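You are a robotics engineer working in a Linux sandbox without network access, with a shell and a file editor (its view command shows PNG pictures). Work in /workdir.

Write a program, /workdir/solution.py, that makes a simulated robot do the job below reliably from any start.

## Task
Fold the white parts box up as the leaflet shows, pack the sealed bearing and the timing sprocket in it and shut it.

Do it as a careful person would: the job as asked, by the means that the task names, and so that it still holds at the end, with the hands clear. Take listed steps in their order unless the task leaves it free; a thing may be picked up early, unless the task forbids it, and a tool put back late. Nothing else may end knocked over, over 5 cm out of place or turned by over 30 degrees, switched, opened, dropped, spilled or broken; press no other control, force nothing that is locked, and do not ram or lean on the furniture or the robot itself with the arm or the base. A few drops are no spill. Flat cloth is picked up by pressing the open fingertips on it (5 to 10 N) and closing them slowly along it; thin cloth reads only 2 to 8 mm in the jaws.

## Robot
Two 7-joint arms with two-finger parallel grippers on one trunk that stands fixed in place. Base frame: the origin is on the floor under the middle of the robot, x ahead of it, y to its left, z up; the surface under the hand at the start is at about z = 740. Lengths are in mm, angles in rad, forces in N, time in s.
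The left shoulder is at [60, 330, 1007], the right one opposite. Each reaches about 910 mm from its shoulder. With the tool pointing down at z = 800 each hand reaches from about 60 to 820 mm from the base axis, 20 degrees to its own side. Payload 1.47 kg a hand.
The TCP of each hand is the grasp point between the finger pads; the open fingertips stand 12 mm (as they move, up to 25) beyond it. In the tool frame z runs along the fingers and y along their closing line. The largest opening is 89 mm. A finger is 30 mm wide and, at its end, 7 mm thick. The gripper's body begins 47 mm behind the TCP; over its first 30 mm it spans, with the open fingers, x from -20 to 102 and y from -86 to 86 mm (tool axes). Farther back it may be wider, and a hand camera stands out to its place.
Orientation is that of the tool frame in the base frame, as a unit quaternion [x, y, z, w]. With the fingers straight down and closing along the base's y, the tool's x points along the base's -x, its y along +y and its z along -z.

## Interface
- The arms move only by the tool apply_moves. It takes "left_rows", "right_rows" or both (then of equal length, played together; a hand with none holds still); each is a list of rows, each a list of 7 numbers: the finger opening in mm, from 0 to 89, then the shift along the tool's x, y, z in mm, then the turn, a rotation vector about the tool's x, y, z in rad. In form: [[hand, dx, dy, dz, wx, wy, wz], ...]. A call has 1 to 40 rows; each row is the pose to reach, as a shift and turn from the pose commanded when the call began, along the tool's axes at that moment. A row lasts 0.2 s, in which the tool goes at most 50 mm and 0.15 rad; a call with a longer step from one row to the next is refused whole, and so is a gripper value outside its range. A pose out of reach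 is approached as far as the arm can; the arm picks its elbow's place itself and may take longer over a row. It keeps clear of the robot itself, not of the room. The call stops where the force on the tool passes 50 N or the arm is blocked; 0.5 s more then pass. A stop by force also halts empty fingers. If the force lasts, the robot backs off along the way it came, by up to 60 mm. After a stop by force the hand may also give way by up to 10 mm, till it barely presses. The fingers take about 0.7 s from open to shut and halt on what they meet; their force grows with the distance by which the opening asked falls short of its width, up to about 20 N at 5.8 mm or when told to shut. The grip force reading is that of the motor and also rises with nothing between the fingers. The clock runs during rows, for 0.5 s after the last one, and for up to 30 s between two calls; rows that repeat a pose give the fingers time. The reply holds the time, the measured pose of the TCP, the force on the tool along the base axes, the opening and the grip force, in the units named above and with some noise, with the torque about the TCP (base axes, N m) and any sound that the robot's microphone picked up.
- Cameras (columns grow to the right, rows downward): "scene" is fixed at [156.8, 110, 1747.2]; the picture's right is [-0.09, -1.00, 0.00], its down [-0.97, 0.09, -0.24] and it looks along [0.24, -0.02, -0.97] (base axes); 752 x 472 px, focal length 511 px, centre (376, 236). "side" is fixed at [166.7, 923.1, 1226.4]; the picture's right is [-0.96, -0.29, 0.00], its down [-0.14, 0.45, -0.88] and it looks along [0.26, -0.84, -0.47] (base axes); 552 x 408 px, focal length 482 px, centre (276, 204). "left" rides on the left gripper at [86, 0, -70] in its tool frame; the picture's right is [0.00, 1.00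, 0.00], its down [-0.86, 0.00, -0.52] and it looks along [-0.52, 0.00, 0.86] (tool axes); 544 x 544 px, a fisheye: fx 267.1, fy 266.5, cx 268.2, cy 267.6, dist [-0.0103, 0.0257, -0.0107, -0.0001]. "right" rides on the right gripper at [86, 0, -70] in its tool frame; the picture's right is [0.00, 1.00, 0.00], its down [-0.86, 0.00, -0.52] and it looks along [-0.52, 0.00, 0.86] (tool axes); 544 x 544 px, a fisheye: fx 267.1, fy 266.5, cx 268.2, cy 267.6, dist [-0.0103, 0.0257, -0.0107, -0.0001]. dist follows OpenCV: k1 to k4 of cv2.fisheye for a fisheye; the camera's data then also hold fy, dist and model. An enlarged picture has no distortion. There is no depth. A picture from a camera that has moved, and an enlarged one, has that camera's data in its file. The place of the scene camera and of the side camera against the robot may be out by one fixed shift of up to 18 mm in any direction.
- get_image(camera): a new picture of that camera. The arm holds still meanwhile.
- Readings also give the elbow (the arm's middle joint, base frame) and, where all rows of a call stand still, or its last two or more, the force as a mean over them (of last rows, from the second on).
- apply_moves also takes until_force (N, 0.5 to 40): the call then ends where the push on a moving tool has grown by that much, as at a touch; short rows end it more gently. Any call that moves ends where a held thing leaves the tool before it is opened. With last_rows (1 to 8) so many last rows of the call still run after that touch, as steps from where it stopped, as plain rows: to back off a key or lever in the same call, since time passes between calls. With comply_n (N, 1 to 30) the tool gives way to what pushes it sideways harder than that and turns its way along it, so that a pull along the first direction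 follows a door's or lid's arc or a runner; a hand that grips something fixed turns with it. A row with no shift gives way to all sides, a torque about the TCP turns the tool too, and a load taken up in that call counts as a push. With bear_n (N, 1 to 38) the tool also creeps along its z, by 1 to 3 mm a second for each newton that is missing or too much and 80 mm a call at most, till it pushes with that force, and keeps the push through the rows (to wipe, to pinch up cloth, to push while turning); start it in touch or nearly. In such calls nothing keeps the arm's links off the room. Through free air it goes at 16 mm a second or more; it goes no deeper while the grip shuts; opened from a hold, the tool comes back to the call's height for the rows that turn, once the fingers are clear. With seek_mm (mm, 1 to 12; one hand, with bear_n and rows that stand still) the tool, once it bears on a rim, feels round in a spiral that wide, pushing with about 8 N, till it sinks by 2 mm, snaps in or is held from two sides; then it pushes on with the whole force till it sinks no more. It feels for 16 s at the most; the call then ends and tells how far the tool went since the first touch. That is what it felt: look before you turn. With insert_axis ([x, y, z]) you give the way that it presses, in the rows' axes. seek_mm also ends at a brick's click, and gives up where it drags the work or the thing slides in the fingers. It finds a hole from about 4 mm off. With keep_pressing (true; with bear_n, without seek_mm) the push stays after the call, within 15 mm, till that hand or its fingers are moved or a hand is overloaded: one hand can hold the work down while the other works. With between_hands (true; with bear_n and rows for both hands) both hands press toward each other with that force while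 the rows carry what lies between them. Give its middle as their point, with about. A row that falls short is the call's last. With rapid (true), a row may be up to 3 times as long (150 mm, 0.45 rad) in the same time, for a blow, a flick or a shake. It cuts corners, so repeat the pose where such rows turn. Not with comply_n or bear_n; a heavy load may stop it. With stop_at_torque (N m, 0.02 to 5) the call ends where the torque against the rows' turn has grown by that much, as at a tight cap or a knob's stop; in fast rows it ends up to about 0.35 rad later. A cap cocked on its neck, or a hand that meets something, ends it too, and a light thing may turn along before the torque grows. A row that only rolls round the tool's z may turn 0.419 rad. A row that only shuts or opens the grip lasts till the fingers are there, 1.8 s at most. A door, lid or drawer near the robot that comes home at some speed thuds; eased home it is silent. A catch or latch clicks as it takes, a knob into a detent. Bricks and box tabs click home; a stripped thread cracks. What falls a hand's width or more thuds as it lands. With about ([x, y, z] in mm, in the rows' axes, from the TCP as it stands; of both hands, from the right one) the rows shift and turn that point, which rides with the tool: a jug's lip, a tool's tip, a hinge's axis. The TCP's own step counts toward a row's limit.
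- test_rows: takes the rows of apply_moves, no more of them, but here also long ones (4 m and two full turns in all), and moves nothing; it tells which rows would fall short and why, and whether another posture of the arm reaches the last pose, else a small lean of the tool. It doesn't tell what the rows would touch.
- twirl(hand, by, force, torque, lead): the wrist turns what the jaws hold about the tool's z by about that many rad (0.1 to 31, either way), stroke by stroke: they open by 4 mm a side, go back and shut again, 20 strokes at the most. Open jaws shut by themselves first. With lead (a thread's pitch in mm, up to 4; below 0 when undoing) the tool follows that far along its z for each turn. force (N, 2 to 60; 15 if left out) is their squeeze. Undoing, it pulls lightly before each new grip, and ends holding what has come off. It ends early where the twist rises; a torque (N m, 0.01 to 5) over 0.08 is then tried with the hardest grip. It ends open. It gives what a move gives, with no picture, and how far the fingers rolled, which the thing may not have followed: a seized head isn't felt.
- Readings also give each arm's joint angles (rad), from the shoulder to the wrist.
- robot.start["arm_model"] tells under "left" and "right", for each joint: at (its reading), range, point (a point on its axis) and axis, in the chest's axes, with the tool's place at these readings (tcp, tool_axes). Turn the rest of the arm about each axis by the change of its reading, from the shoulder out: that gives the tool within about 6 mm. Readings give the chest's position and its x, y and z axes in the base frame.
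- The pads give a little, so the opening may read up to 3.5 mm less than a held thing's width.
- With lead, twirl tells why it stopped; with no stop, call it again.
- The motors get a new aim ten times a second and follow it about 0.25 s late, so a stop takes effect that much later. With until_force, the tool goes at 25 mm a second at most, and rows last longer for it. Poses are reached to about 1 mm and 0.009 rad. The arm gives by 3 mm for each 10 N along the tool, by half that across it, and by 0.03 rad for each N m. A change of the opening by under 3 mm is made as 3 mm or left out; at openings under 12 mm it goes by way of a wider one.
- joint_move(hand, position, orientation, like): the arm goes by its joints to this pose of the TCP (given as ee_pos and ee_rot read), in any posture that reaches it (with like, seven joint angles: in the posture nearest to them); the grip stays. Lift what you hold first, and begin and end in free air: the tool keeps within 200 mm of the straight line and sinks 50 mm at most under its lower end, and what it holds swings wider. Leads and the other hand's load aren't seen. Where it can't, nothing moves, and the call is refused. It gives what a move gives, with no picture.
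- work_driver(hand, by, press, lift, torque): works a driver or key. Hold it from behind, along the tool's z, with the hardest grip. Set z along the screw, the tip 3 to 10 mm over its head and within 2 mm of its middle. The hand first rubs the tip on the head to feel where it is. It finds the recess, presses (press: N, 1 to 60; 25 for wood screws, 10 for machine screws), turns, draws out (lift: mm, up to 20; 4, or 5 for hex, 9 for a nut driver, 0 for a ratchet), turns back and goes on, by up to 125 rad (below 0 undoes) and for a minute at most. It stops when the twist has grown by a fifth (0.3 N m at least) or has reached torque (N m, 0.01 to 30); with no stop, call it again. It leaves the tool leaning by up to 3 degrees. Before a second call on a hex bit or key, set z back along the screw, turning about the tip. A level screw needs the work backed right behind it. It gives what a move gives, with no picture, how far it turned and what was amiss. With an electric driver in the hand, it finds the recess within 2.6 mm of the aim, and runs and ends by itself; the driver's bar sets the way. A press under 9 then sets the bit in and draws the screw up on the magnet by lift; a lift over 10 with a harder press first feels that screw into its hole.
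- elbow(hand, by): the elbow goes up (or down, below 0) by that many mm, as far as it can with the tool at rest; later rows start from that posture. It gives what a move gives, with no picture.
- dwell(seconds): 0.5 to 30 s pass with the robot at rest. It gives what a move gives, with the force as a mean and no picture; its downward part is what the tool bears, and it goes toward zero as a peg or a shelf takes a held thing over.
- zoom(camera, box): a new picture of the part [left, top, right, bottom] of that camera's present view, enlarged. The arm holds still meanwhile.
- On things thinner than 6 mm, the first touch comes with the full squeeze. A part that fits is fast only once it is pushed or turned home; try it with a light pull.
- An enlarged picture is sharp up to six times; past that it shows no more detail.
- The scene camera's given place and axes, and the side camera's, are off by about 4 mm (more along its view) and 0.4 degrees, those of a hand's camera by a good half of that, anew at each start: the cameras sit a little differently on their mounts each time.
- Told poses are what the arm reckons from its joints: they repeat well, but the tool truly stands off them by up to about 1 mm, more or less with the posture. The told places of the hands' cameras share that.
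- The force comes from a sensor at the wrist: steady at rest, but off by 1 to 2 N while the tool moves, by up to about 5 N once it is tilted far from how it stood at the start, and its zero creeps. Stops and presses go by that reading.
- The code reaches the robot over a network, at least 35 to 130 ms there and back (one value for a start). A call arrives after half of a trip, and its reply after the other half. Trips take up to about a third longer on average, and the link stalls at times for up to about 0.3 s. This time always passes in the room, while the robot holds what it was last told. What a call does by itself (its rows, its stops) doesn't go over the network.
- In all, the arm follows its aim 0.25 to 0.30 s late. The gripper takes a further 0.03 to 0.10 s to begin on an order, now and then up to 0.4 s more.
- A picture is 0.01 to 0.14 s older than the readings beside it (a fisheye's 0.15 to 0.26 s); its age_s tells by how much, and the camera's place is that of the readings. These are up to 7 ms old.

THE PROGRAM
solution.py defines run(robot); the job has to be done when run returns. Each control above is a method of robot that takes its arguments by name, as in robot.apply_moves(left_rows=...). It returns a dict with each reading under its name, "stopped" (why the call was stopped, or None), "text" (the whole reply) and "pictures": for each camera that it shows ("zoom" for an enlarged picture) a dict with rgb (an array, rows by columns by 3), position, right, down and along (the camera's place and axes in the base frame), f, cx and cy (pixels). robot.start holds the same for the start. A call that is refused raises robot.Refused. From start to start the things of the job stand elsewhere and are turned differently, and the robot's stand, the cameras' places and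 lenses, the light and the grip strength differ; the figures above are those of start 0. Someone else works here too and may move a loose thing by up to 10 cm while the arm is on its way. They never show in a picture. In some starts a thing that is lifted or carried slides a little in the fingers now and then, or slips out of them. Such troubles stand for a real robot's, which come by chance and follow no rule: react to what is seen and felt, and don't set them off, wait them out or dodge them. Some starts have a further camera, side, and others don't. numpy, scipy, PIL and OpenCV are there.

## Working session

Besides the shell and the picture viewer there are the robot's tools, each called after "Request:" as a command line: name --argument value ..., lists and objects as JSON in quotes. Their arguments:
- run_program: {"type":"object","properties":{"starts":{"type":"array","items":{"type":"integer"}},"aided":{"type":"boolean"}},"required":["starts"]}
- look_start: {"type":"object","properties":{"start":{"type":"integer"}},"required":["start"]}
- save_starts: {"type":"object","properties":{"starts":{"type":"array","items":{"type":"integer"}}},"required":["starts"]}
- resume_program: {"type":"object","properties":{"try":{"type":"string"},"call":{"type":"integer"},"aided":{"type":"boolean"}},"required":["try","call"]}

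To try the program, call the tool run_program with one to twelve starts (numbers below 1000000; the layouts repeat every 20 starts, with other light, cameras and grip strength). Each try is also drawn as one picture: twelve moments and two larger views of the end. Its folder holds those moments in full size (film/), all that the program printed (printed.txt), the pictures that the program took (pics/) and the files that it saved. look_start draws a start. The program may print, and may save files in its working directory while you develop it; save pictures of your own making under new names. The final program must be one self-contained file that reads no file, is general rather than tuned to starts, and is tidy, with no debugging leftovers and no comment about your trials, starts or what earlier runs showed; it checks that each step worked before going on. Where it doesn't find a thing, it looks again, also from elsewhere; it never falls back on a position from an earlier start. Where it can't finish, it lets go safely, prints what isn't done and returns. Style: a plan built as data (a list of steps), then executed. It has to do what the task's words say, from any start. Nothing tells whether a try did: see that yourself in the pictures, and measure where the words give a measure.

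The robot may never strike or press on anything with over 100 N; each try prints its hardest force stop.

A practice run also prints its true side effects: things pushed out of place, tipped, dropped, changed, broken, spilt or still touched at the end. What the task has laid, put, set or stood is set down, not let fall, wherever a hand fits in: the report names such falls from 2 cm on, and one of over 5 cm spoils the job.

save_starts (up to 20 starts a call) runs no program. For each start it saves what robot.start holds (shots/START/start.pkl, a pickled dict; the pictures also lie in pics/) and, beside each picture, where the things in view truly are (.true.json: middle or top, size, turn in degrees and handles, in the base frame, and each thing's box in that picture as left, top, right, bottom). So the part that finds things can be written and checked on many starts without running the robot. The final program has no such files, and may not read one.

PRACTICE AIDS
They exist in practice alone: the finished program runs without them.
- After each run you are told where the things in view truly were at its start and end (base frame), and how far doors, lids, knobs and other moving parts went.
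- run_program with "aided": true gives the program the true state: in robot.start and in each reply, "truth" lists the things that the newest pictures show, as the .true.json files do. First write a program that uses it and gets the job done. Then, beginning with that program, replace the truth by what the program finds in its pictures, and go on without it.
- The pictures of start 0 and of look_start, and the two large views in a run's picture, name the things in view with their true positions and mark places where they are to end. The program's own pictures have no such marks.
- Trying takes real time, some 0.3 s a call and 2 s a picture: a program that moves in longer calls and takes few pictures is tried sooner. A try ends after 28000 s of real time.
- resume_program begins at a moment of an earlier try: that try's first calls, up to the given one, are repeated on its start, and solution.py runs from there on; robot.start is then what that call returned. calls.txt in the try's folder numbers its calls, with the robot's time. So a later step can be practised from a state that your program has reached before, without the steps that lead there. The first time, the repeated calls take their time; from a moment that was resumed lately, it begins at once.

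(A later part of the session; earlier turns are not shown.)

View /workdir/v/m.png

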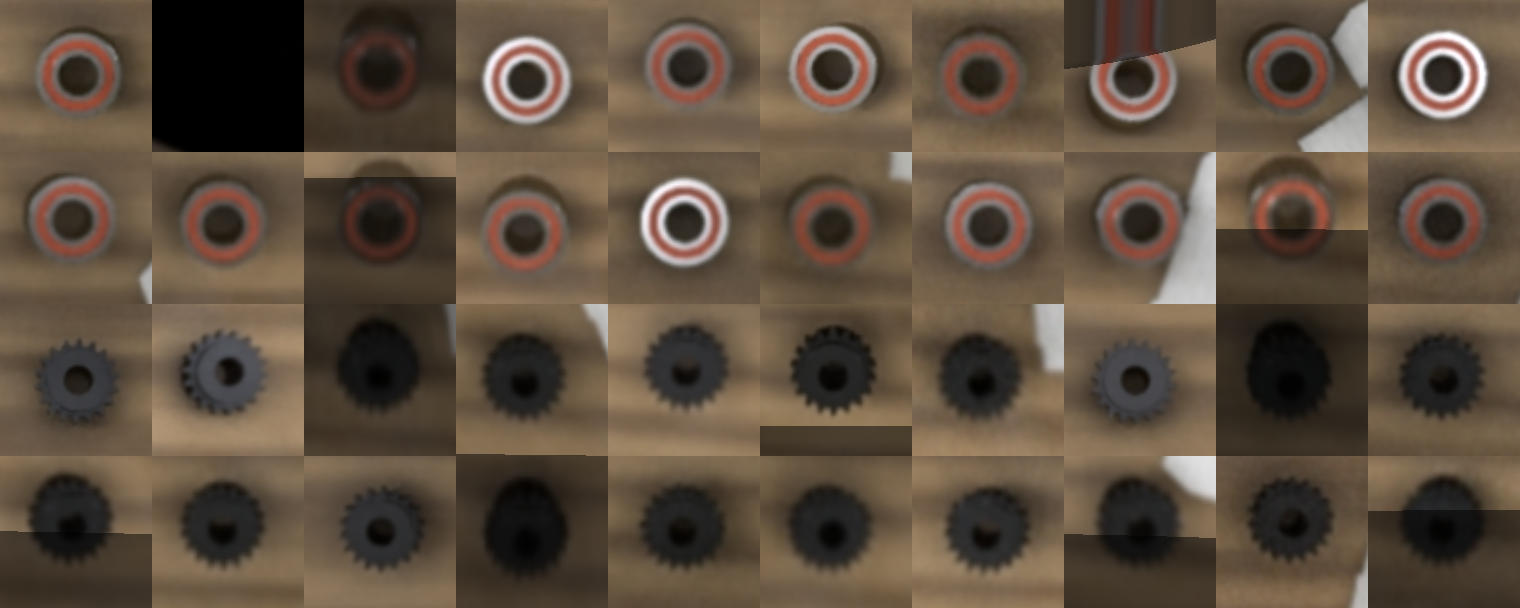

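```bash
cd /workdir; ls; ls dev; cat dev/mk; wc -l dev/*.py
```

```text
dev
pics
runs
shots
solution.py
start0
tab.py
v
core.py
dbg.py
eyes.py
lib.py
mk
model.py
mont.py
old
ops.py
rect.py
tr.py
vlib.py
x1.py
x10.py
x11.py
x12.py
x13.py
x14.py
x15.py
x16.py
x17.py
x18.py
x2.py
x3.py
x4.py
x5.py
x6.py
x7.py
x8.py
x9.py
#!/usr/bin/env python3
import sys,glob,os
os.chdir('/workdir/dev'); a=sys.argv[1:]; pre=''
if a[0]=='-r':
    d=glob.glob('/workdir/runs/%03d_*'%int(a[1]))[0]; c=int(a[2]); a=a[3:]
    t=float(open(d+'/calls.txt').read().split('\n')[c-1].split()[1])
    st=eval(open(glob.glob(d+'/**/state.txt',recursive=True)[0]).read())
    k=max(x for x in st if x<=t+.06); pre='RESUME=%r\n'%{k:st[k]}; print(d,'call',c,t,'state',k)
open('../solution.py','w').write(pre+''.join(open(f).read() for f in a))
  227 dev/core.py
   62 dev/dbg.py
  153 dev/eyes.py
  101 dev/lib.py
  117 dev/model.py
   19 dev/mont.py
  136 dev/ops.py
   11 dev/rect.py
   19 dev/tr.py
   19 dev/vlib.py
   41 dev/x1.py
   12 dev/x10.py
   26 dev/x11.py
   25 dev/x12.py
   16 dev/x13.py
   20 dev/x14.py
   29 dev/x15.py
   17 dev/x16.py
   46 dev/x17.py
   18 dev/x18.py
   20 dev/x2.py
   18 dev/x3.py
   14 dev/x4.py
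    9 dev/x5.py
   31 dev/x6.py
   11 dev/x7.py
   17 dev/x8.py
   12 dev/x9.py
 1246 total
```

```bash
cd /workdir/dev; cat core.py; cat ops.py
```

```text
import cv2
import numpy as np
from scipy.spatial.transform import Rotation

HANDS = ("left", "right")
UP = np.array([0.0, 0.0, 1.0])
DOWN = np.diag([-1.0, 1.0, -1.0])
TABLE_Z = 740.0
TIP = np.array([0.0, 0.0, 24.0])    # end of the shut fingers, in the tool frame
FINGER = 15.0                       # half the width of a finger
JOINT_STIFFNESS = np.array([550.0, 500.0, 550.0, 1000.0, 600.0, 500.0, 300.0])  # N m / rad


class Failed(Exception):
    """A step did not do what it should."""


def vec(*values):
    return np.array(values, float)


def rot_z(degrees):
    return Rotation.from_euler("z", degrees, degrees=True).as_matrix()


# A pose is seven numbers: the end of the shut fingers (x, y, z), the hand's yaw (unwrapped,
# degrees), how far the wrist leans toward +x and +y (degrees), and the opening of the jaws.

def orientation(pose):
    lean = Rotation.from_rotvec([-pose[5], pose[4], 0.0], degrees=True).as_matrix()
    return lean @ rot_z(pose[3]) @ DOWN


def tcp_of(pose):
    return pose[:3] - orientation(pose) @ TIP


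def shifted(pose, by):
    return np.r_[pose[:3] + by, pose[3:]]


def changed(pose, z=None, gap=None):
    pose = pose.copy()
    if z is not None:
        pose[2] = z
    if gap is not None:
        pose[6] = gap
    return pose


def finger_rise(gap):
    """How much shorter the fingers are at this opening than when shut."""
    return 54.3 - np.sqrt(55.0 ** 2 - (gap / 2 - 9.0) ** 2)


class Arm:
    """Kinematics of one arm, from the robot's own description of it."""

    def __init__(self, start, hand):
        model = start["arm_model"][hand]
        axes, origin = np.array(start["chest axes"]).T, np.array(start["chest position"])
        self.zero = np.array(model["at"])
        self.points = np.array(model["point"]) @ axes.T + origin
        self.axes = np.array(model["axis"]) @ axes.T
        self.tcp = axes @ model["tcp"] + origin
        self.tool = Rotation.from_matrix(axes @ np.array(model["tool_axes"]).T).as_matrix()

    def forward(self, joints):
        """Fingertip, orientation and the fingertip's Jacobian at these joint angles."""
        turn, shift, points, axes = np.eye(3), np.zeros(3), [], []
        steps = Rotation.from_rotvec(self.axes * (joints - self.zero)[:, None]).as_matrix()
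        for step, point, axis in zip(steps, self.points, self.axes):
            points.append(turn @ point + shift)
            axes.append(turn @ axis)
            shift = shift + turn @ (point - step @ point)
            turn = turn @ step
        tip = turn @ (self.tcp + self.tool @ TIP) + shift
        return tip, turn @ self.tool, np.vstack([np.cross(axes, tip - points).T, np.transpose(axes)])

    def upright_posture(self, pose):
        """Joint angles for the pose with the elbow straight above the arm's line."""
        joints = vec(0.2, 0.0, 0.0, 2.0, 0.0, 1.2, np.radians(abs(pose[3])) - 2.9)
        free, scale = [0, 1, 3, 4, 5, 6], vec(1, 1, 1, 300, 300, 300)
        for _ in range(40):
            tip, turn, jacobian = self.forward(joints)
            error = np.r_[pose[:3] - tip, Rotation.from_matrix(orientation(pose) @ turn.T).as_rotvec()]
            step = np.linalg.lstsq(jacobian[:, free] * scale[:, None], error * scale, rcond=None)[0]
            joints[free] += np.clip(step, -0.3, 0.3)
        return joints


class Rig:
    """Both arms: moves through poses and keeps track of what they were told."""

    def __init__(self, robot):
        self.robot, self.reading = robot, robot.start
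        self.arms = {hand: Arm(robot.start, hand) for hand in HANDS}
        self.zero = {hand: np.zeros(3) for hand in HANDS}
        self.aim = {hand: vec(0, 0, 0, 0, 0, 0, min(89.0, robot.start[hand + "_width"])) for hand in HANDS}
        for hand in HANDS:
            self.aim[hand] = self.pose(hand)

    def note(self, reply):
        if "left_ee_pos" in reply:
            self.reading = reply
        return reply

    def pose(self, hand):
        """The measured pose, with the opening that was asked for."""
        turn = Rotation.from_quat(self.reading[hand + "_ee_rot"]).as_matrix()
        back = -turn[:, 2]
        lean = back[:2] * np.degrees(np.arctan2(np.hypot(*back[:2]), back[2])) / max(np.hypot(*back[:2]), 1e-9)
        flat = orientation(vec(0, 0, 0, 0, *lean)).T @ turn
        yaw, told = -np.degrees(np.arctan2(flat[1, 0], flat[0, 0])), self.aim[hand]
        yaw += 360 * np.round((told[3] - yaw) / 360)
        return np.r_[self.reading[hand + "_ee_pos"] + turn @ TIP, yaw, lean, told[6]]

    def width(self, hand):
        return self.reading[hand + "_width"]

    def force(self, hand):
        return np.array(self.reading[hand + "_contact_force"]) - self.zero[hand]

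    def tare(self, hand):
        self.zero[hand] = np.array(self.reading[hand + "_contact_force"])

    def give(self, hand, force):
        """How far the fingertips yield to this force."""
        jacobian = self.arms[hand].forward(np.array(self.reading[hand + "_joint angles"]))[2][:3]
        return jacobian @ (jacobian.T @ force / JOINT_STIFFNESS) / 1000

    def steps(self, hand, way, speed):
        """The way cut into poses that lie one row apart."""
        poses = [self.aim[hand]]
        for goal in way:
            last = poses[-1]
            turn = abs(goal[3] - last[3]) + np.hypot(*(goal - last)[4:6])
            far = max(np.linalg.norm(goal[:3] - last[:3]), np.linalg.norm(tcp_of(goal) - tcp_of(last)))
            count = max(1, int(np.ceil(max(far / (0.2 * speed), turn / 7.5) - 1e-6)))
            poses += list(np.linspace(last, goal, count + 1)[1:])
        return poses[1:]

    def rows(self, hand, poses):
        origin, axes = tcp_of(self.aim[hand]), orientation(self.aim[hand]).T
        return [[float(pose[6]), *(axes @ (tcp_of(pose) - origin)).tolist(),
                 *Rotation.from_matrix(axes @ orientation(pose)).as_rotvec().tolist()] for pose in poses]

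    def move(self, ways, speed=200.0, rest=0):
        """Move each hand through its list of poses, then stand for `rest` rows."""
        steps = {hand: self.steps(hand, way, speed) for hand, way in ways.items()}
        count = max(map(len, steps.values())) + rest
        for poses in steps.values():
            poses += [poses[-1]] * (count - len(poses))
        first = 0
        while first < count:
            size = 40
            for hand, poses in steps.items():
                turned = [abs(pose[3] - self.aim[hand][3]) > 150 for pose in poses[first:first + 40]]
                size = min(size, turned.index(True) if any(turned) else 40)
            parts = {hand: poses[first:first + size] for hand, poses in steps.items()}
            reply = self.note(self.robot.apply_moves(**{hand + "_rows": self.rows(hand, part)
                                                        for hand, part in parts.items()}))
            for hand, part in parts.items():
                self.aim[hand] = part[-1]
            self.check(reply, parts)
            first += size

    def check(self, reply, hands):
        """Give up the move if it was stopped or fell short."""
        short = [hand for hand in hands if np.linalg.norm(self.pose(hand)[:3] - self.aim[hand][:3])
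                 > 5 + 1.5 * np.linalg.norm(self.force(hand))
                 or abs(self.pose(hand)[3] - self.aim[hand][3]) > 6]
        if reply["stopped"] or short:
            for hand in HANDS if reply["stopped"] else short:
                self.aim[hand] = self.pose(hand)
            raise Failed(f"a move was cut short ({reply['stopped'] or 'out of reach'})")

    def go(self, hand, *way, **options):
        self.move({hand: list(way)}, **options)

    def travel(self, goals, height=130.0):
        """Rise to `height` above the table, cross over, and come down to the goals."""
        level = {hand: max(TABLE_Z + height, goal[2]) for hand, goal in goals.items()}
        low = {hand: [changed(self.aim[hand], z=level[hand])] for hand in goals
               if self.aim[hand][2] < level[hand] - 1}
        if low:
            self.move(low)
        self.move({hand: [changed(goal, z=level[hand])] for hand, goal in goals.items()})
        self.move({hand: [goal] for hand, goal in goals.items()}, speed=150.0, rest=2)
        for hand in goals:
            self.tare(hand)

    def straighten(self, hand, pose):
        """Go to a pose high in free air with the elbow upright."""
        self.note(self.robot.joint_move(
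            hand=hand, position=tcp_of(pose).tolist(), like=self.arms[hand].upright_posture(pose).tolist(),
            orientation=Rotation.from_matrix(orientation(pose)).as_quat().tolist()))
        self.aim[hand] = changed(pose, gap=self.aim[hand][6])

    def bear(self, wants, speed=20.0, tries=3, within=1.5):
        """Lean on things: each hand goes to its pose and on until it feels its force."""
        aims = {hand: shifted(pose, -self.give(hand, force)) for hand, (pose, force) in wants.items()}
        for _ in range(tries):
            self.move({hand: [aim] for hand, aim in aims.items()}, speed=speed, rest=2)
            misses = {hand: force - self.force(hand) for hand, (_, force) in wants.items()}
            worst = max(np.abs(miss).max() for miss in misses.values())
            if worst < within:
                break
            aims = {hand: shifted(aims[hand], -self.give(hand, miss)) for hand, miss in misses.items()}
        return worst


class Frame:
    """The blank's own axes: origin on the table under the middle of its floor, y toward the lid."""

    def __init__(self, x, y, yaw):
        self.origin, self.yaw, self.axes = vec(x, y, TABLE_Z), yaw, rot_z(yaw)

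    def point(self, local):
        return self.origin + np.asarray(local, float) @ self.axes.T

    def local(self, point):
        return (np.asarray(point)[..., :3] - self.origin) @ self.axes

    def pose(self, local, yaw, lean=(0, 0), gap=0.0):
        return np.r_[self.point(local), yaw + self.yaw, self.axes[:2, :2] @ lean, gap]

CARD = 3.0
HOLD_FORCE = 26.0


def lowest_corner(pose):
    """How far the lowest corner of the shut fingers lies under the middle of their end."""
    return np.abs(orientation(pose)[2, :2]) @ [FINGER, 4.6]


def hover(pose, height=10.0):
    return shifted(pose, UP * (height + lowest_corner(pose)))


def press_down(rig, spots, force):
    """From just above its spot, each hand presses straight down on the card."""
    rig.move({hand: [hover(spot, -2.5)] for hand, spot in spots.items()}, speed=25.0, rest=2)
    wants = {hand: (changed(hover(spot, 0), z=rig.pose(hand)[2]), UP * force) for hand, spot in spots.items()}
    if rig.bear(wants, speed=30.0, within=0.12 * force + 1) > 0.4 * force + 1:
        raise Failed("the card is not where the hand presses")


class Crease:
    """A hinge line on the table, and a shut hand that works on its panel with its narrow side."""

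    def __init__(self, rig, box, hand, yaw, at, out):
        self.rig, self.box, self.hand, self.yaw = rig, box, hand, yaw
        self.at, self.out = vec(*at, 0), vec(*out, 0)

    def pose(self, away, z, force=(0, 0)):
        """The finger's leading edge so far from the hinge and so high, when it bears `force`."""
        pose = self.box.pose(self.at + self.out * (away + FINGER) + UP * z, self.yaw)
        return shifted(pose, -self.rig.give(self.hand, self.push(*force)))

    def push(self, outward, upward):
        return self.box.axes @ self.out * outward + UP * upward

    def where(self):
        offset = self.box.local(self.rig.pose(self.hand)) - self.at
        return offset @ self.out - FINGER, offset[2]

    def felt(self):
        force = self.rig.force(self.hand) @ self.box.axes
        return force @ self.out, force[2]

    def bite(self, edge, floor, force):
        """With the fingertips on the table, push against the card's edge."""
        self.rig.go(self.hand, self.pose(edge + 2, floor - 0.3), speed=20.0)
        self.rig.bear({self.hand: (self.pose(edge, floor), self.push(force, 2.0))}, speed=8.0, within=1.2)
        return self.where()[0]

    def prise(self, length, force=9.0, upto=46, sag=0.0):
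        """Lift the panel's edge off the table by friction, far enough for the crease to set."""
        rig, hand = self.rig, self.hand
        rig.go(hand, self.pose(length + 5, -3), speed=25.0, rest=2)
        floor = self.where()[1]
        edge = self.bite(length, floor, 0.75 * force)
        print('  bite1', np.array(self.where()), np.array(self.felt()), floor)
        rig.go(hand, shifted(rig.aim[hand], UP * 5), speed=3.0)
        rig.go(hand, self.pose(edge + 2, floor + 3.5), speed=10.0)
        edge = self.bite(edge, floor, force)
        print('  bite2', np.array(self.where()), np.array(self.felt()))
        start = rig.aim[hand]

        def arc(degrees):
            angle = np.radians(degrees)
            reach = length - sag * min(1, degrees / 20) ** 2
            return shifted(start, self.push(reach * np.cos(angle) - length, reach * np.sin(angle) + min(2, degrees / 2)))
        rig.go(hand, *map(arc, np.degrees(np.arange(1, 11) / length)), *map(arc, np.linspace(630 / length, upto, 20)), speed=30.0, rest=2)
        print('  lift', np.array(self.where()), np.array(self.felt()))
        return edge, floor, self.felt()[0] > 2.5

    def fold_over(self, length, floor, degrees, force=4.5):
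        """Push the raised panel up and over, then let it spring back gently."""
        def arc(degrees):
            angle, reach = np.radians(degrees), length - 13
            cos, sin = np.cos(angle), np.sin(angle)
            bear = (force * sin, -force * cos * (degrees > 90))
            if degrees <= 90:
                return self.pose(length * cos + 1.5 * sin, max(floor + 3, 1.5 + length * sin - 13), bear)
            return self.pose(reach * cos + 1.5 * sin, 1.5 + reach * sin - 1.5 * cos, bear)
        way = [arc(angle) for angle in np.linspace(20, degrees, 24)]
        self.rig.go(self.hand, *way, speed=50.0, rest=2)
        print('  over', np.array(self.where()), np.array(self.felt()))
        return way


def let_up(rig, hands, height):
    """Take the load off without dragging, then rise."""
    rig.move({hand: [shifted(rig.pose(hand), UP * 4)] for hand in hands}, speed=40.0)
    rig.move({hand: [changed(rig.aim[hand], z=TABLE_Z + height)] for hand in hands})



def along(degrees):
    """Direction of a front panel that has been folded this far, in the box's axes."""
    return vec(0, -np.cos(np.radians(degrees)), np.sin(np.radians(degrees)))


def hook_point(wall, top, inner, reach):
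    """A point on the outer face of the inner wall, for these three fold angles."""
    return (vec(0, -91.5, 1.5) + 51.1 * along(wall) + 6.9 * along(wall + top)
            + reach * along(wall + top + inner) - 1.5 * along(wall + top + inner + 90))


def jaws(box, inner_tip, lean, gap, yaw=-180):
    """Open jaws that lean toward the front, with the inner fingertip at this point."""
    across, down = along(180 - lean), along(270 - lean)
    return box.pose(inner_tip - across * gap / 2 + down * finger_rise(gap), yaw, (0, -lean), gap)


PARK = {"left": vec(400, 400, 900), "right": vec(400, -250, 900)}


def park(rig, *hands):
    rig.move({hand: [changed(rig.aim[hand], z=max(900, rig.aim[hand][2]))] for hand in hands})
    rig.move({hand: [np.r_[PARK[hand], rig.aim[hand][3:]]] for hand in hands})


def reach(rig, goals):
    """Turn at the parking place, then go to the goals, one hand after the other."""
    park(rig, *goals)
    rig.move({hand: [np.r_[PARK[hand], goal[3], 0, 0, goal[6]]] for hand, goal in goals.items()})
    for hand in goals:
        if abs(rig.reading[hand + "_joint angles"][2]) > 0.5:
            rig.straighten(hand, rig.aim[hand])
    for hand, goal in goals.items():
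        rig.travel({hand: goal}, height=110)


def back_dir(d): return vec(0,np.cos(np.radians(d)),np.sin(np.radians(d)))
def lid_point(B,L,r): return vec(0,91.5,1.5)+51.1*back_dir(B)+r*back_dir(B+L)+1.5*back_dir(B+L-90)
def corner(box,p,lean): return box.pose(p+15*back_dir(-lean),270,(0,lean))
def edge(box,p,lean): return box.pose(p+4.6*back_dir(-lean),180,(0,lean))
def back_point(B,r): return vec(0,91.5,1.5)+r*back_dir(B)+1.5*back_dir(B-90)
def flap_point(B,L,P,s): return vec(0,91.5,1.5)+51.1*back_dir(B)+173.4*back_dir(B+L)+s*back_dir(B+L+P)+1.5*back_dir(B+L+P-90)
def front_edge(box,p,lean): return box.pose(p-4.6*back_dir(lean),-180,(0,-lean))
```

```bash
cd /workdir/dev; cat model.py; cat eyes.py; cat vlib.py; cat dbg.py
```

```text
# ---------------------------------------------------------------- the blank

CARD = 3.0


def paired(name, parent, hinge, out, outline):
    """The panel on the robot's side of the box and its mirror image on the far side."""
    return {f"{where} {name}": (parent.format(where), vec(*hinge) * (side, 1), vec(*out) * (side, 1),
                                np.array(outline) * (side, 1)) for where, side in SIDES.items()}


def centred(parent, hinge, out, half):
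    """A panel on the box's middle line, from the half of its outline with x > 0."""
    return parent, vec(0, hinge), vec(0, out), np.array(half + [(-x, y) for x, y in half[::-1]])


SIDES = {"near": -1, "far": 1}
EAR = [(90.5, 88.3), (136.5, 88.3), (136.5, 128.3), (126.5, 148.3), (90.5, 148.3)]
WING = [(82, 150), (97, 157), (111, 171), (125.5, 200), (125.5, 294), (82, 311.5)]

# Panel: its parent, a point of its hinge, the way from the hinge into it, its flat outline.
PANELS = {
    "floor": centred(None, 0, 1, [(86.5, -91.5), (86.5, 91.5)]),
    **paired("side", "floor", (86.5, 0), (1, 0), [(86.5, -88.3), (138, -88.3), (138, 88.3), (86.5, 88.3)]),
    **paired("front ear", "{} side", (0, -88.3), (0, -1), [(x, -y) for x, y in EAR]),
    **paired("back ear", "{} side", (0, 88.3), (0, 1), EAR),
    "front wall": centred("floor", -91.5, -1, [(88.5, -91.5), (88.5, -142.6)]),
    "wall top": centred("front wall", -142.6, -1, [(84.5, -142.6), (84.5, -149.5)]),
    "inner wall": centred("wall top", -149.5, -1, [(84, -149.5), (81.5, -200)]),
    "back wall": centred("floor", 91.5, 1, [(87.5, 91.5), (87.5, 142.6)]),
    "lid": centred("back wall", 142.6, 1, [(83, 142.6), (83, 316)]),
    **paired("wing", "lid", (82, 0), (1, 0), WING),
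    "flap": centred("lid", 316, 1, [(78, 316), (66, 360)]),
}

NAMES = list(PANELS)


def is_fold(name, a, b):
    """Whether this edge of the panel is a crease rather than a cut."""
    lines = [(hinge, out) for other, (parent, hinge, out, _) in PANELS.items() if parent and name in (parent, other)]
    return any(abs((a - hinge) @ out) < 1.5 and abs((b - hinge) @ out) < 1.5 for hinge, out in lines)


class Slab:
    """One flat panel as a solid: its bounding planes, and points along its edges."""

    def __init__(self, name):
        outline = PANELS[name][3]
        normals, offsets, white, points, tangents = [UP, -UP], [CARD, 0.0], [True, True], [], []
        for a, b in zip(outline, np.roll(outline, -1, axis=0)):
            length = np.linalg.norm(b - a)
            tangent = np.r_[b - a, 0] / length
            normal = np.cross(tangent, UP)
            normal *= np.sign(normal[:2] @ (a - outline.mean(0)))
            normals.append(normal)
            offsets.append(normal[:2] @ a)
            white.append(is_fold(name, a, b))
            for far in np.arange(length % 6 / 2 + 3, length, 6):
                points += [np.r_[a, height] + far * tangent for height in (0, CARD)]
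                tangents += [tangent] * 2
        self.normals, self.offsets, self.white = np.array(normals), np.array(offsets), np.array(white)
        self.points, self.tangents = np.array(points), np.array(tangents)


SLABS = [Slab(name) for name in NAMES]
OWNER = np.concatenate([[index] * len(slab.points) for index, slab in enumerate(SLABS)])


class Box(Frame):
    """Where the blank lies and how far each of its panels is folded, in degrees."""

    def __init__(self, x, y, yaw, folds=None):
        super().__init__(x, y, yaw)
        self.folds = {name: 0.0 for name in NAMES[1:]} | (folds or {})

    def numbers(self):
        return vec(*self.origin[:2], self.yaw, *self.folds.values())

    @staticmethod
    def of(numbers):
        return Box(*numbers[:3], dict(zip(NAMES[1:], numbers[3:])))

    def folded(self, folds):
        return Box(*self.origin[:2], self.yaw, self.folds | folds)

    def placings(self):
        """Each panel's turn and shift from the flat drawing to the base frame."""
        placed = {NAMES[0]: (self.axes, self.origin)}
        for name, angle in self.folds.items():
            parent, hinge, out, _ = PANELS[name]
            turn, shift = placed[parent]
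            fold = cv2.Rodrigues(np.radians(angle) * vec(out[1], -out[0], 0))[0]
            pivot = vec(*hinge, CARD / 2)
            placed[name] = turn @ fold, shift + turn @ (pivot - fold @ pivot)
        return list(placed.values())

    def edges(self):
        """Points along all edges, and the edges' directions there."""
        placed = list(zip(SLABS, self.placings()))
        return (np.vstack([slab.points @ turn.T + shift for slab, (turn, shift) in placed]),
                np.vstack([slab.tangents @ turn.T for slab, (turn, _) in placed]))

    def cast(self, eye, targets):
        """Where the rays from the eye first meet the card (1 at the target), and if it is white there."""
        depth, white = np.full(len(targets), np.inf), np.zeros(len(targets), bool)
        for slab, (turn, shift) in zip(SLABS, self.placings()):
            normals = slab.normals @ turn.T
            slope = (targets - eye) @ normals.T + 1e-12
            cross = (slab.offsets - normals @ (eye - shift)) / slope
            entries = np.where(slope < 0, cross, -np.inf)
            entry = entries.max(1)
            hit = (entry < np.where(slope > 0, cross, np.inf).min(1)) & (entry < depth)
            depth[hit], white[hit] = entry[hit], slab.white[entries[hit].argmax(1)]
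        return depth, white


# ---------------------------------------------------------------- pictures

WOOD_BLUE = 0.64    # blue over red of the bench, with the card taken as white
GRIPPER_ROW = 300   # the gripper's own fingers show below this row of a hand's picture


class View:
    """A picture from a hand's fisheye camera; `mount` holds that camera's shift and turn."""

    def __init__(self, hand, picture, mount):
        self.hand, self.picture, self.mount = hand, picture, mount
        self.axes = np.array([picture[name] for name in ("right", "down", "along")])
        rgb = cv2.GaussianBlur(np.asarray(picture["rgb"], np.float32), (0, 0), 0.6)
        pixels = rgb[:GRIPPER_ROW].reshape(-1, 3)
        self.colours = rgb / pixels[pixels[:, 2] >= np.percentile(pixels[:, 2], 96)].mean(0)
        self.whiteness = (self.colours[..., 2] - WOOD_BLUE * self.colours[..., 0]) / (1 - WOOD_BLUE)

    def eye(self):
        return self.picture["position"] + self.mount[:3] @ self.axes

    def project(self, points):
        picture = self.picture
        ray = (points - self.eye()) @ (cv2.Rodrigues(np.radians(self.mount[3:]))[0] @ self.axes).T
        off = np.maximum(np.hypot(ray[..., 0], ray[..., 1]), 1e-9)
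        angle = np.arctan2(off, ray[..., 2])
        bent = angle * np.polyval([*picture["dist"][::-1], 1], angle ** 2)
        return ray[..., :2] * (bent / off)[..., None] * (picture["f"], picture["fy"]) + (picture["cx"], picture["cy"])

    def shows(self, pixels):
        u, v = pixels[..., 0], pixels[..., 1]
        middle = np.hypot(u - self.picture["cx"], v - self.picture["cy"])
        return (u > 3) & (u < self.colours.shape[1] - 4) & (v > 3) & (v < GRIPPER_ROW) & (middle < 295)

    @staticmethod
    def read(image, pixels):
        return cv2.remap(image, pixels.astype(np.float32), None, cv2.INTER_LINEAR, borderMode=cv2.BORDER_REPLICATE)

    def outline(self, box):
        """The edge points at which white card should end here: their numbers, pixels and outward normals."""
        points, tangents = box.edges()
        pixels, eye = self.project(points), self.eye()
        index = np.flatnonzero(self.shows(pixels))
        points, pixels = points[index], pixels[index]
        aside = np.cross(points - eye, tangents[index])
        aside /= np.linalg.norm(aside, axis=1)[:, None]
        depth, white = (np.reshape(each, (3, -1)) for each in
                        box.cast(eye, np.vstack([points, points - 1.2 * aside, points + 1.2 * aside])))
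        keep = (depth[0] > 0.997) & (white[1] != white[2])
        along = self.project(points + tangents[index]) - pixels
        normals = along[:, ::-1] * (1, -1) / np.linalg.norm(along, axis=1)[:, None]
        normals *= (np.sign(np.sum(normals * (self.project(points + aside) - pixels), 1)) * (2 * white[1] - 1))[:, None]
        return index[keep], pixels[keep], normals[keep]

    def drops(self, pixels, normals, offsets):
        """How much the whiteness falls across each edge point, at these offsets along its normal."""
        if not len(pixels):
            return np.zeros((0, len(offsets)))
        places = pixels[:, None] + normals[:, None] * offsets[:, None]
        ahead, beside = 1.1 * normals[:, None], normals[:, None, ::-1] * (1, -1)
        inside, outside = (np.mean([self.read(self.whiteness, places + side * ahead + step * beside)
                                    for step in (-1.3, 0, 1.3)], 0) for side in (-1, 1))
        return (inside - outside) / (np.maximum(np.maximum(inside, outside), 0) + 0.25)

    def match(self, box, span):
        """Pair the outline with the nearest strong edges of the picture, `span` pixels off at most."""
        index, pixels, normals = self.outline(box)
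        offsets = np.arange(-span, span + 0.1, 0.25)
        drops = self.drops(pixels, normals, offsets)
        best = (drops * (1 - 0.4 * (offsets / span) ** 2)).argmax(1)
        keep = drops[np.arange(len(best)), best] > 0.18
        return index[keep], (pixels + normals * offsets[best][:, None])[keep], normals[keep]


def refine(views, box, spans=(6, 4, 2.5, 2), calibrate=False):
    """Fit the box's place and folds to the edges, or else its place and the cameras' mounts."""
    mounts = list({view.hand: view.mount for view in views}.values()) if calibrate else []
    free = 3 if calibrate else len(NAMES) + 2
    guess = np.r_[box.numbers()[:free], np.zeros(6 * len(mounts))]
    slack = np.r_[[100.0] * 3, [8.0] * (free - 3), np.tile([2.0] * 3 + [0.3] * 3, len(mounts))]
    numbers = np.concatenate([box.numbers()[:free], *mounts])

    def placed(numbers):
        for mount, values in zip(mounts, numbers[free:].reshape(-1, 6)):
            mount[:] = values
        return Box.of(np.r_[numbers[:free], box.numbers()[free:]])

    def misses(numbers):
        points = placed(numbers).edges()[0]
        return np.concatenate([np.sum((view.project(points[index]) - pixels) * normals, 1)
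                               for view, (index, pixels, normals) in zip(views, matches)])

    for span in spans:
        matches = [view.match(placed(numbers), span) for view in views]
        miss = misses(numbers)
        jacobian = np.column_stack([misses(numbers + step) - miss for step in np.eye(len(numbers)) / 100]) * 100
        step = np.zeros(len(numbers))
        for width in (span, span / 2, span / 4, span / 4):
            weighted = jacobian.T / (1 + ((miss + jacobian @ step) / width) ** 2)
            step = np.linalg.solve(weighted @ jacobian + np.diag(slack ** -2),
                                   (guess - numbers) / slack ** 2 - weighted @ miss)
        numbers = numbers + step
    return placed(numbers)


def evidence(views, box):
    """For every edge point that should show: the panel it belongs to and how clearly it does show."""
    owners, drops = [], []
    for view in views:
        index, pixels, normals = view.outline(box)
        owners.append(OWNER[index])
        drops.append(view.drops(pixels, normals, vec(-0.8, 0, 0.8)).max(1))
    return np.concatenate(owners), np.concatenate(drops)


def agreement(views, box):
    """The share of the box's outline that the pictures bear out."""
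    drops = evidence(views, box)[1]
    return np.sum(drops > 0.18) / max(len(drops), 100)


def bench_grid(middle, half, step, z):
    x, y = (np.arange(-size, size + 1, step) + centre for centre, size in zip(middle, half))
    return np.stack(np.meshgrid(x, y, [z], indexing="ij"), -1)[:, :, 0]


def from_above(view, grid):
    """The picture's colours on a level grid, and where it shows that grid."""
    pixels = view.project(grid)
    return view.read(view.colours, pixels), view.shows(pixels)


def is_card(colours):
    return (colours[..., 2] > 0.82 * colours[..., 0]) & (colours[..., 2] > 0.45)


def search(views, box, reach, turn):
    """Find the box within `reach` mm and `turn` degrees by the shape of its white area."""
    step, half = 4, 400
    middle = box.origin[:2]
    near, wide = (bench_grid(middle, (size, size), step, TABLE_Z + CARD) for size in (half, half + reach))
    turns, scores = np.arange(-turn, turn + 1, 3), 0
    for view in views:
        colours, shown = from_above(view, wide)
        seen = (np.where(is_card(colours), 1, -1) * shown).astype(np.float32)
        shape = np.isfinite(box.cast(view.eye(), near.reshape(-1, 3))[0]).reshape(near.shape[:2]).astype(np.float32)
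        shape = 2 * shape - cv2.dilate(shape, np.ones((11, 11)))
        pivot = (half / step, half / step)
        scores += np.array([cv2.matchTemplate(seen, cv2.warpAffine(
            shape, cv2.getRotationMatrix2D(pivot, float(angle), 1), shape.shape), cv2.TM_CCORR) for angle in turns])
    best, row, column = np.unravel_index(scores.argmax(), scores.shape)
    return Box(*(middle - reach + step * vec(row, column)), box.yaw + turns[best], box.folds)
import json,glob,pickle,sys
import numpy as np, cv2
from PIL import Image
np.set_printoptions(precision=2,suppress=True,linewidth=200)
def src(*fs):
    g={}
    exec(''.join(open('/workdir/dev/'+f).read() for f in fs),g); return g
def start(i): return pickle.load(open(f'/workdir/shots/{i}/start.pkl','rb'))
def truth(i):
    T={}
    for f in glob.glob(f'/workdir/shots/{i}/pics/*.true.json'):
        d=json.load(open(f)); d=d['things'] if isinstance(d,dict) else d
        for t in d: T[t['name'].replace('white parts box','').strip() or 'box']=t
    return T
def project(pic,P):
    d=P-np.array(pic['position']); x=d@pic['right']; y=d@pic['down']; z=d@pic['along']
    r=np.hypot(x,y); t=np.arctan2(r,z); k=pic['dist']
    td=t*(1+k[0]*t**2+k[1]*t**4+k[2]*t**6+k[3]*t**8)/np.maximum(r,1e-9)
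    return np.stack([pic['f']*x*td+pic['cx'],pic['fy']*y*td+pic['cy']],-1)
np.set_printoptions(precision=1, suppress=True, linewidth=220)
TRUTH={}; FRESH=set(); PICS={}; LOG={}
_note=Rig.note; _init=Rig.__init__; _check=Rig.check; _str=Rig.straighten
def note(s,r):
    for l in r.get('text','').split('\n'):
        if l and not l.startswith(('clock','left_','right_','chest','left joints','right joints','taken')) and 'as was asked' not in l and 'f, cx and cy' not in l: print('  MSG',l[:200])
    PICS.update(r.get('pictures') or {})
    tr=r.get('truth')
    if tr and r.get('pictures'):
        if isinstance(tr,dict): tr=tr['things']
        FRESH.clear()
        for t in tr:
            n=t['name'].replace('white parts box','').strip() or 'box'
            TRUTH[n]=t; FRESH.add(n)
    return _note(s,r)
def save(s):
    LOG[s.reading['clock']]=({h:v.tolist() for h,v in s.aim.items()},{h:v.tolist() for h,v in s.zero.items()})
    open('state.txt','w').write(repr(LOG))
    with open('data.txt','a') as f: f.write(repr([(h,s.reading[h+'_joint angles'],tcp_of(s.aim[h]).tolist(),orientation(s.aim[h]).tolist(),s.reading[h+'_ee_pos'],s.reading[h+'_ee_rot'],s.force(h).tolist(),s.reading[h+'_torque']) for h in HANDS])+'\n')
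def init(s,robot):
    _init(s,robot); s.note(robot.start)
    if robot.start['clock']>0 and 'RESUME' in globals():
        a,z=list(RESUME.values())[0]
        s.aim={h:np.array(v) for h,v in a.items()}; s.zero={h:np.array(v) for h,v in z.items()}
def check(s,r,hands):
    try: _check(s,r,hands)
    except Failed:
        for h in HANDS: print('  FAIL',h,s.pose(h),s.force(h),np.array(s.reading[h+'_joint angles']))
        raise
    finally: save(s)
def straighten(s,h,p): _str(s,h,p); save(s)
Rig.note=note; Rig.__init__=init; Rig.check=check; Rig.straighten=straighten
def project(pic,P):
    d=P-np.array(pic['position']); x=d@pic['right']; y=d@pic['down']; z=d@pic['along']
    if pic.get('model')=='fisheye':
        r=np.hypot(x,y); t=np.arctan2(r,z); k=pic['dist']
        td=t*(1+k[0]*t**2+k[1]*t**4+k[2]*t**6+k[3]*t**8)/np.maximum(r,1e-9)
        return np.stack([pic['f']*x*td+pic['cx'],pic['fy']*y*td+pic['cy']],-1)
    return np.stack([pic['f']*x/z+pic['cx'],pic.get('fy',pic['f'])*y/z+pic['cy']],-1)
def img(rig,c): return rig.note(rig.robot.get_image(camera=c))
def zoom(rig,c,p,half):
    if c not in PICS or c in HANDS: img(rig,c)
    u=project(PICS[c],np.array([p],float))[0]
    return rig.note(rig.robot.zoom(camera=c,box=[int(u[0]-half),int(u[1]-half*.7),int(u[0]+half),int(u[1]+half*.7)]))
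SHORT={'left side':'S-','right side':'S+','left front ear':'Ef-','right front ear':'Ef+','left back ear':'Eb-','right back ear':'Eb+','front wall':'F','wall top':'T','inner wall':'I','back wall':'B','lid':'L','left lid wing':'W-','right lid wing':'W+','lid flap':'P'}
ONLY=None
def angles():
    b=TRUTH['box']
    return ' '.join(f"{k}{'=' if n in FRESH else '?'}{TRUTH[n]['now']:.0f}" for n,k in SHORT.items() if (ONLY is None or k in ONLY) and n in TRUTH and abs(TRUTH[n]['now'])>.6)+f" box{b['centre']},{b['yaw']},t{b['tilt']}"
def true_frame(rig,cam='side'):
    img(rig,cam)
    if 'box' not in FRESH: img(rig,'scene')
    T=TRUTH; yaw=T['box']['yaw']
    n=[(k,p) for k,p in {'front wall':(0,-91.5),'back wall':(0,91.5),'left side':(-86.5,0),'right side':(86.5,0)}.items() if k in FRESH]
    ax=[np.degrees(np.arctan2(T[k]['axis'][1],T[k]['axis'][0])) for k,_ in n]
    ax=[(a-yaw+45)%90-45+yaw for a in ax]; yaw=np.mean(ax+[yaw])
    o=np.mean([np.array(T[k]['pivot'][:2])-rot_z(yaw)[:2,:2]@p for k,p in n]+[T['box']['centre'][:2]],0)
    return Frame(*o,yaw)
def report(rig,box,tag,cam='side',at=None,half=90):
    zoom(rig,cam,box.point(at if at is not None else (0,0,20)),half)
    print(tag,'|',*[f"{h[0].upper()} {box.local(rig.pose(h))} F{rig.force(h)@box.axes} w{rig.width(h):.0f}" for h in HANDS],'|',angles(),f"t={rig.reading['clock']:.0f}")
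def joints(rig): print('  q',*[np.array(rig.reading[h+'_joint angles']) for h in HANDS])
```

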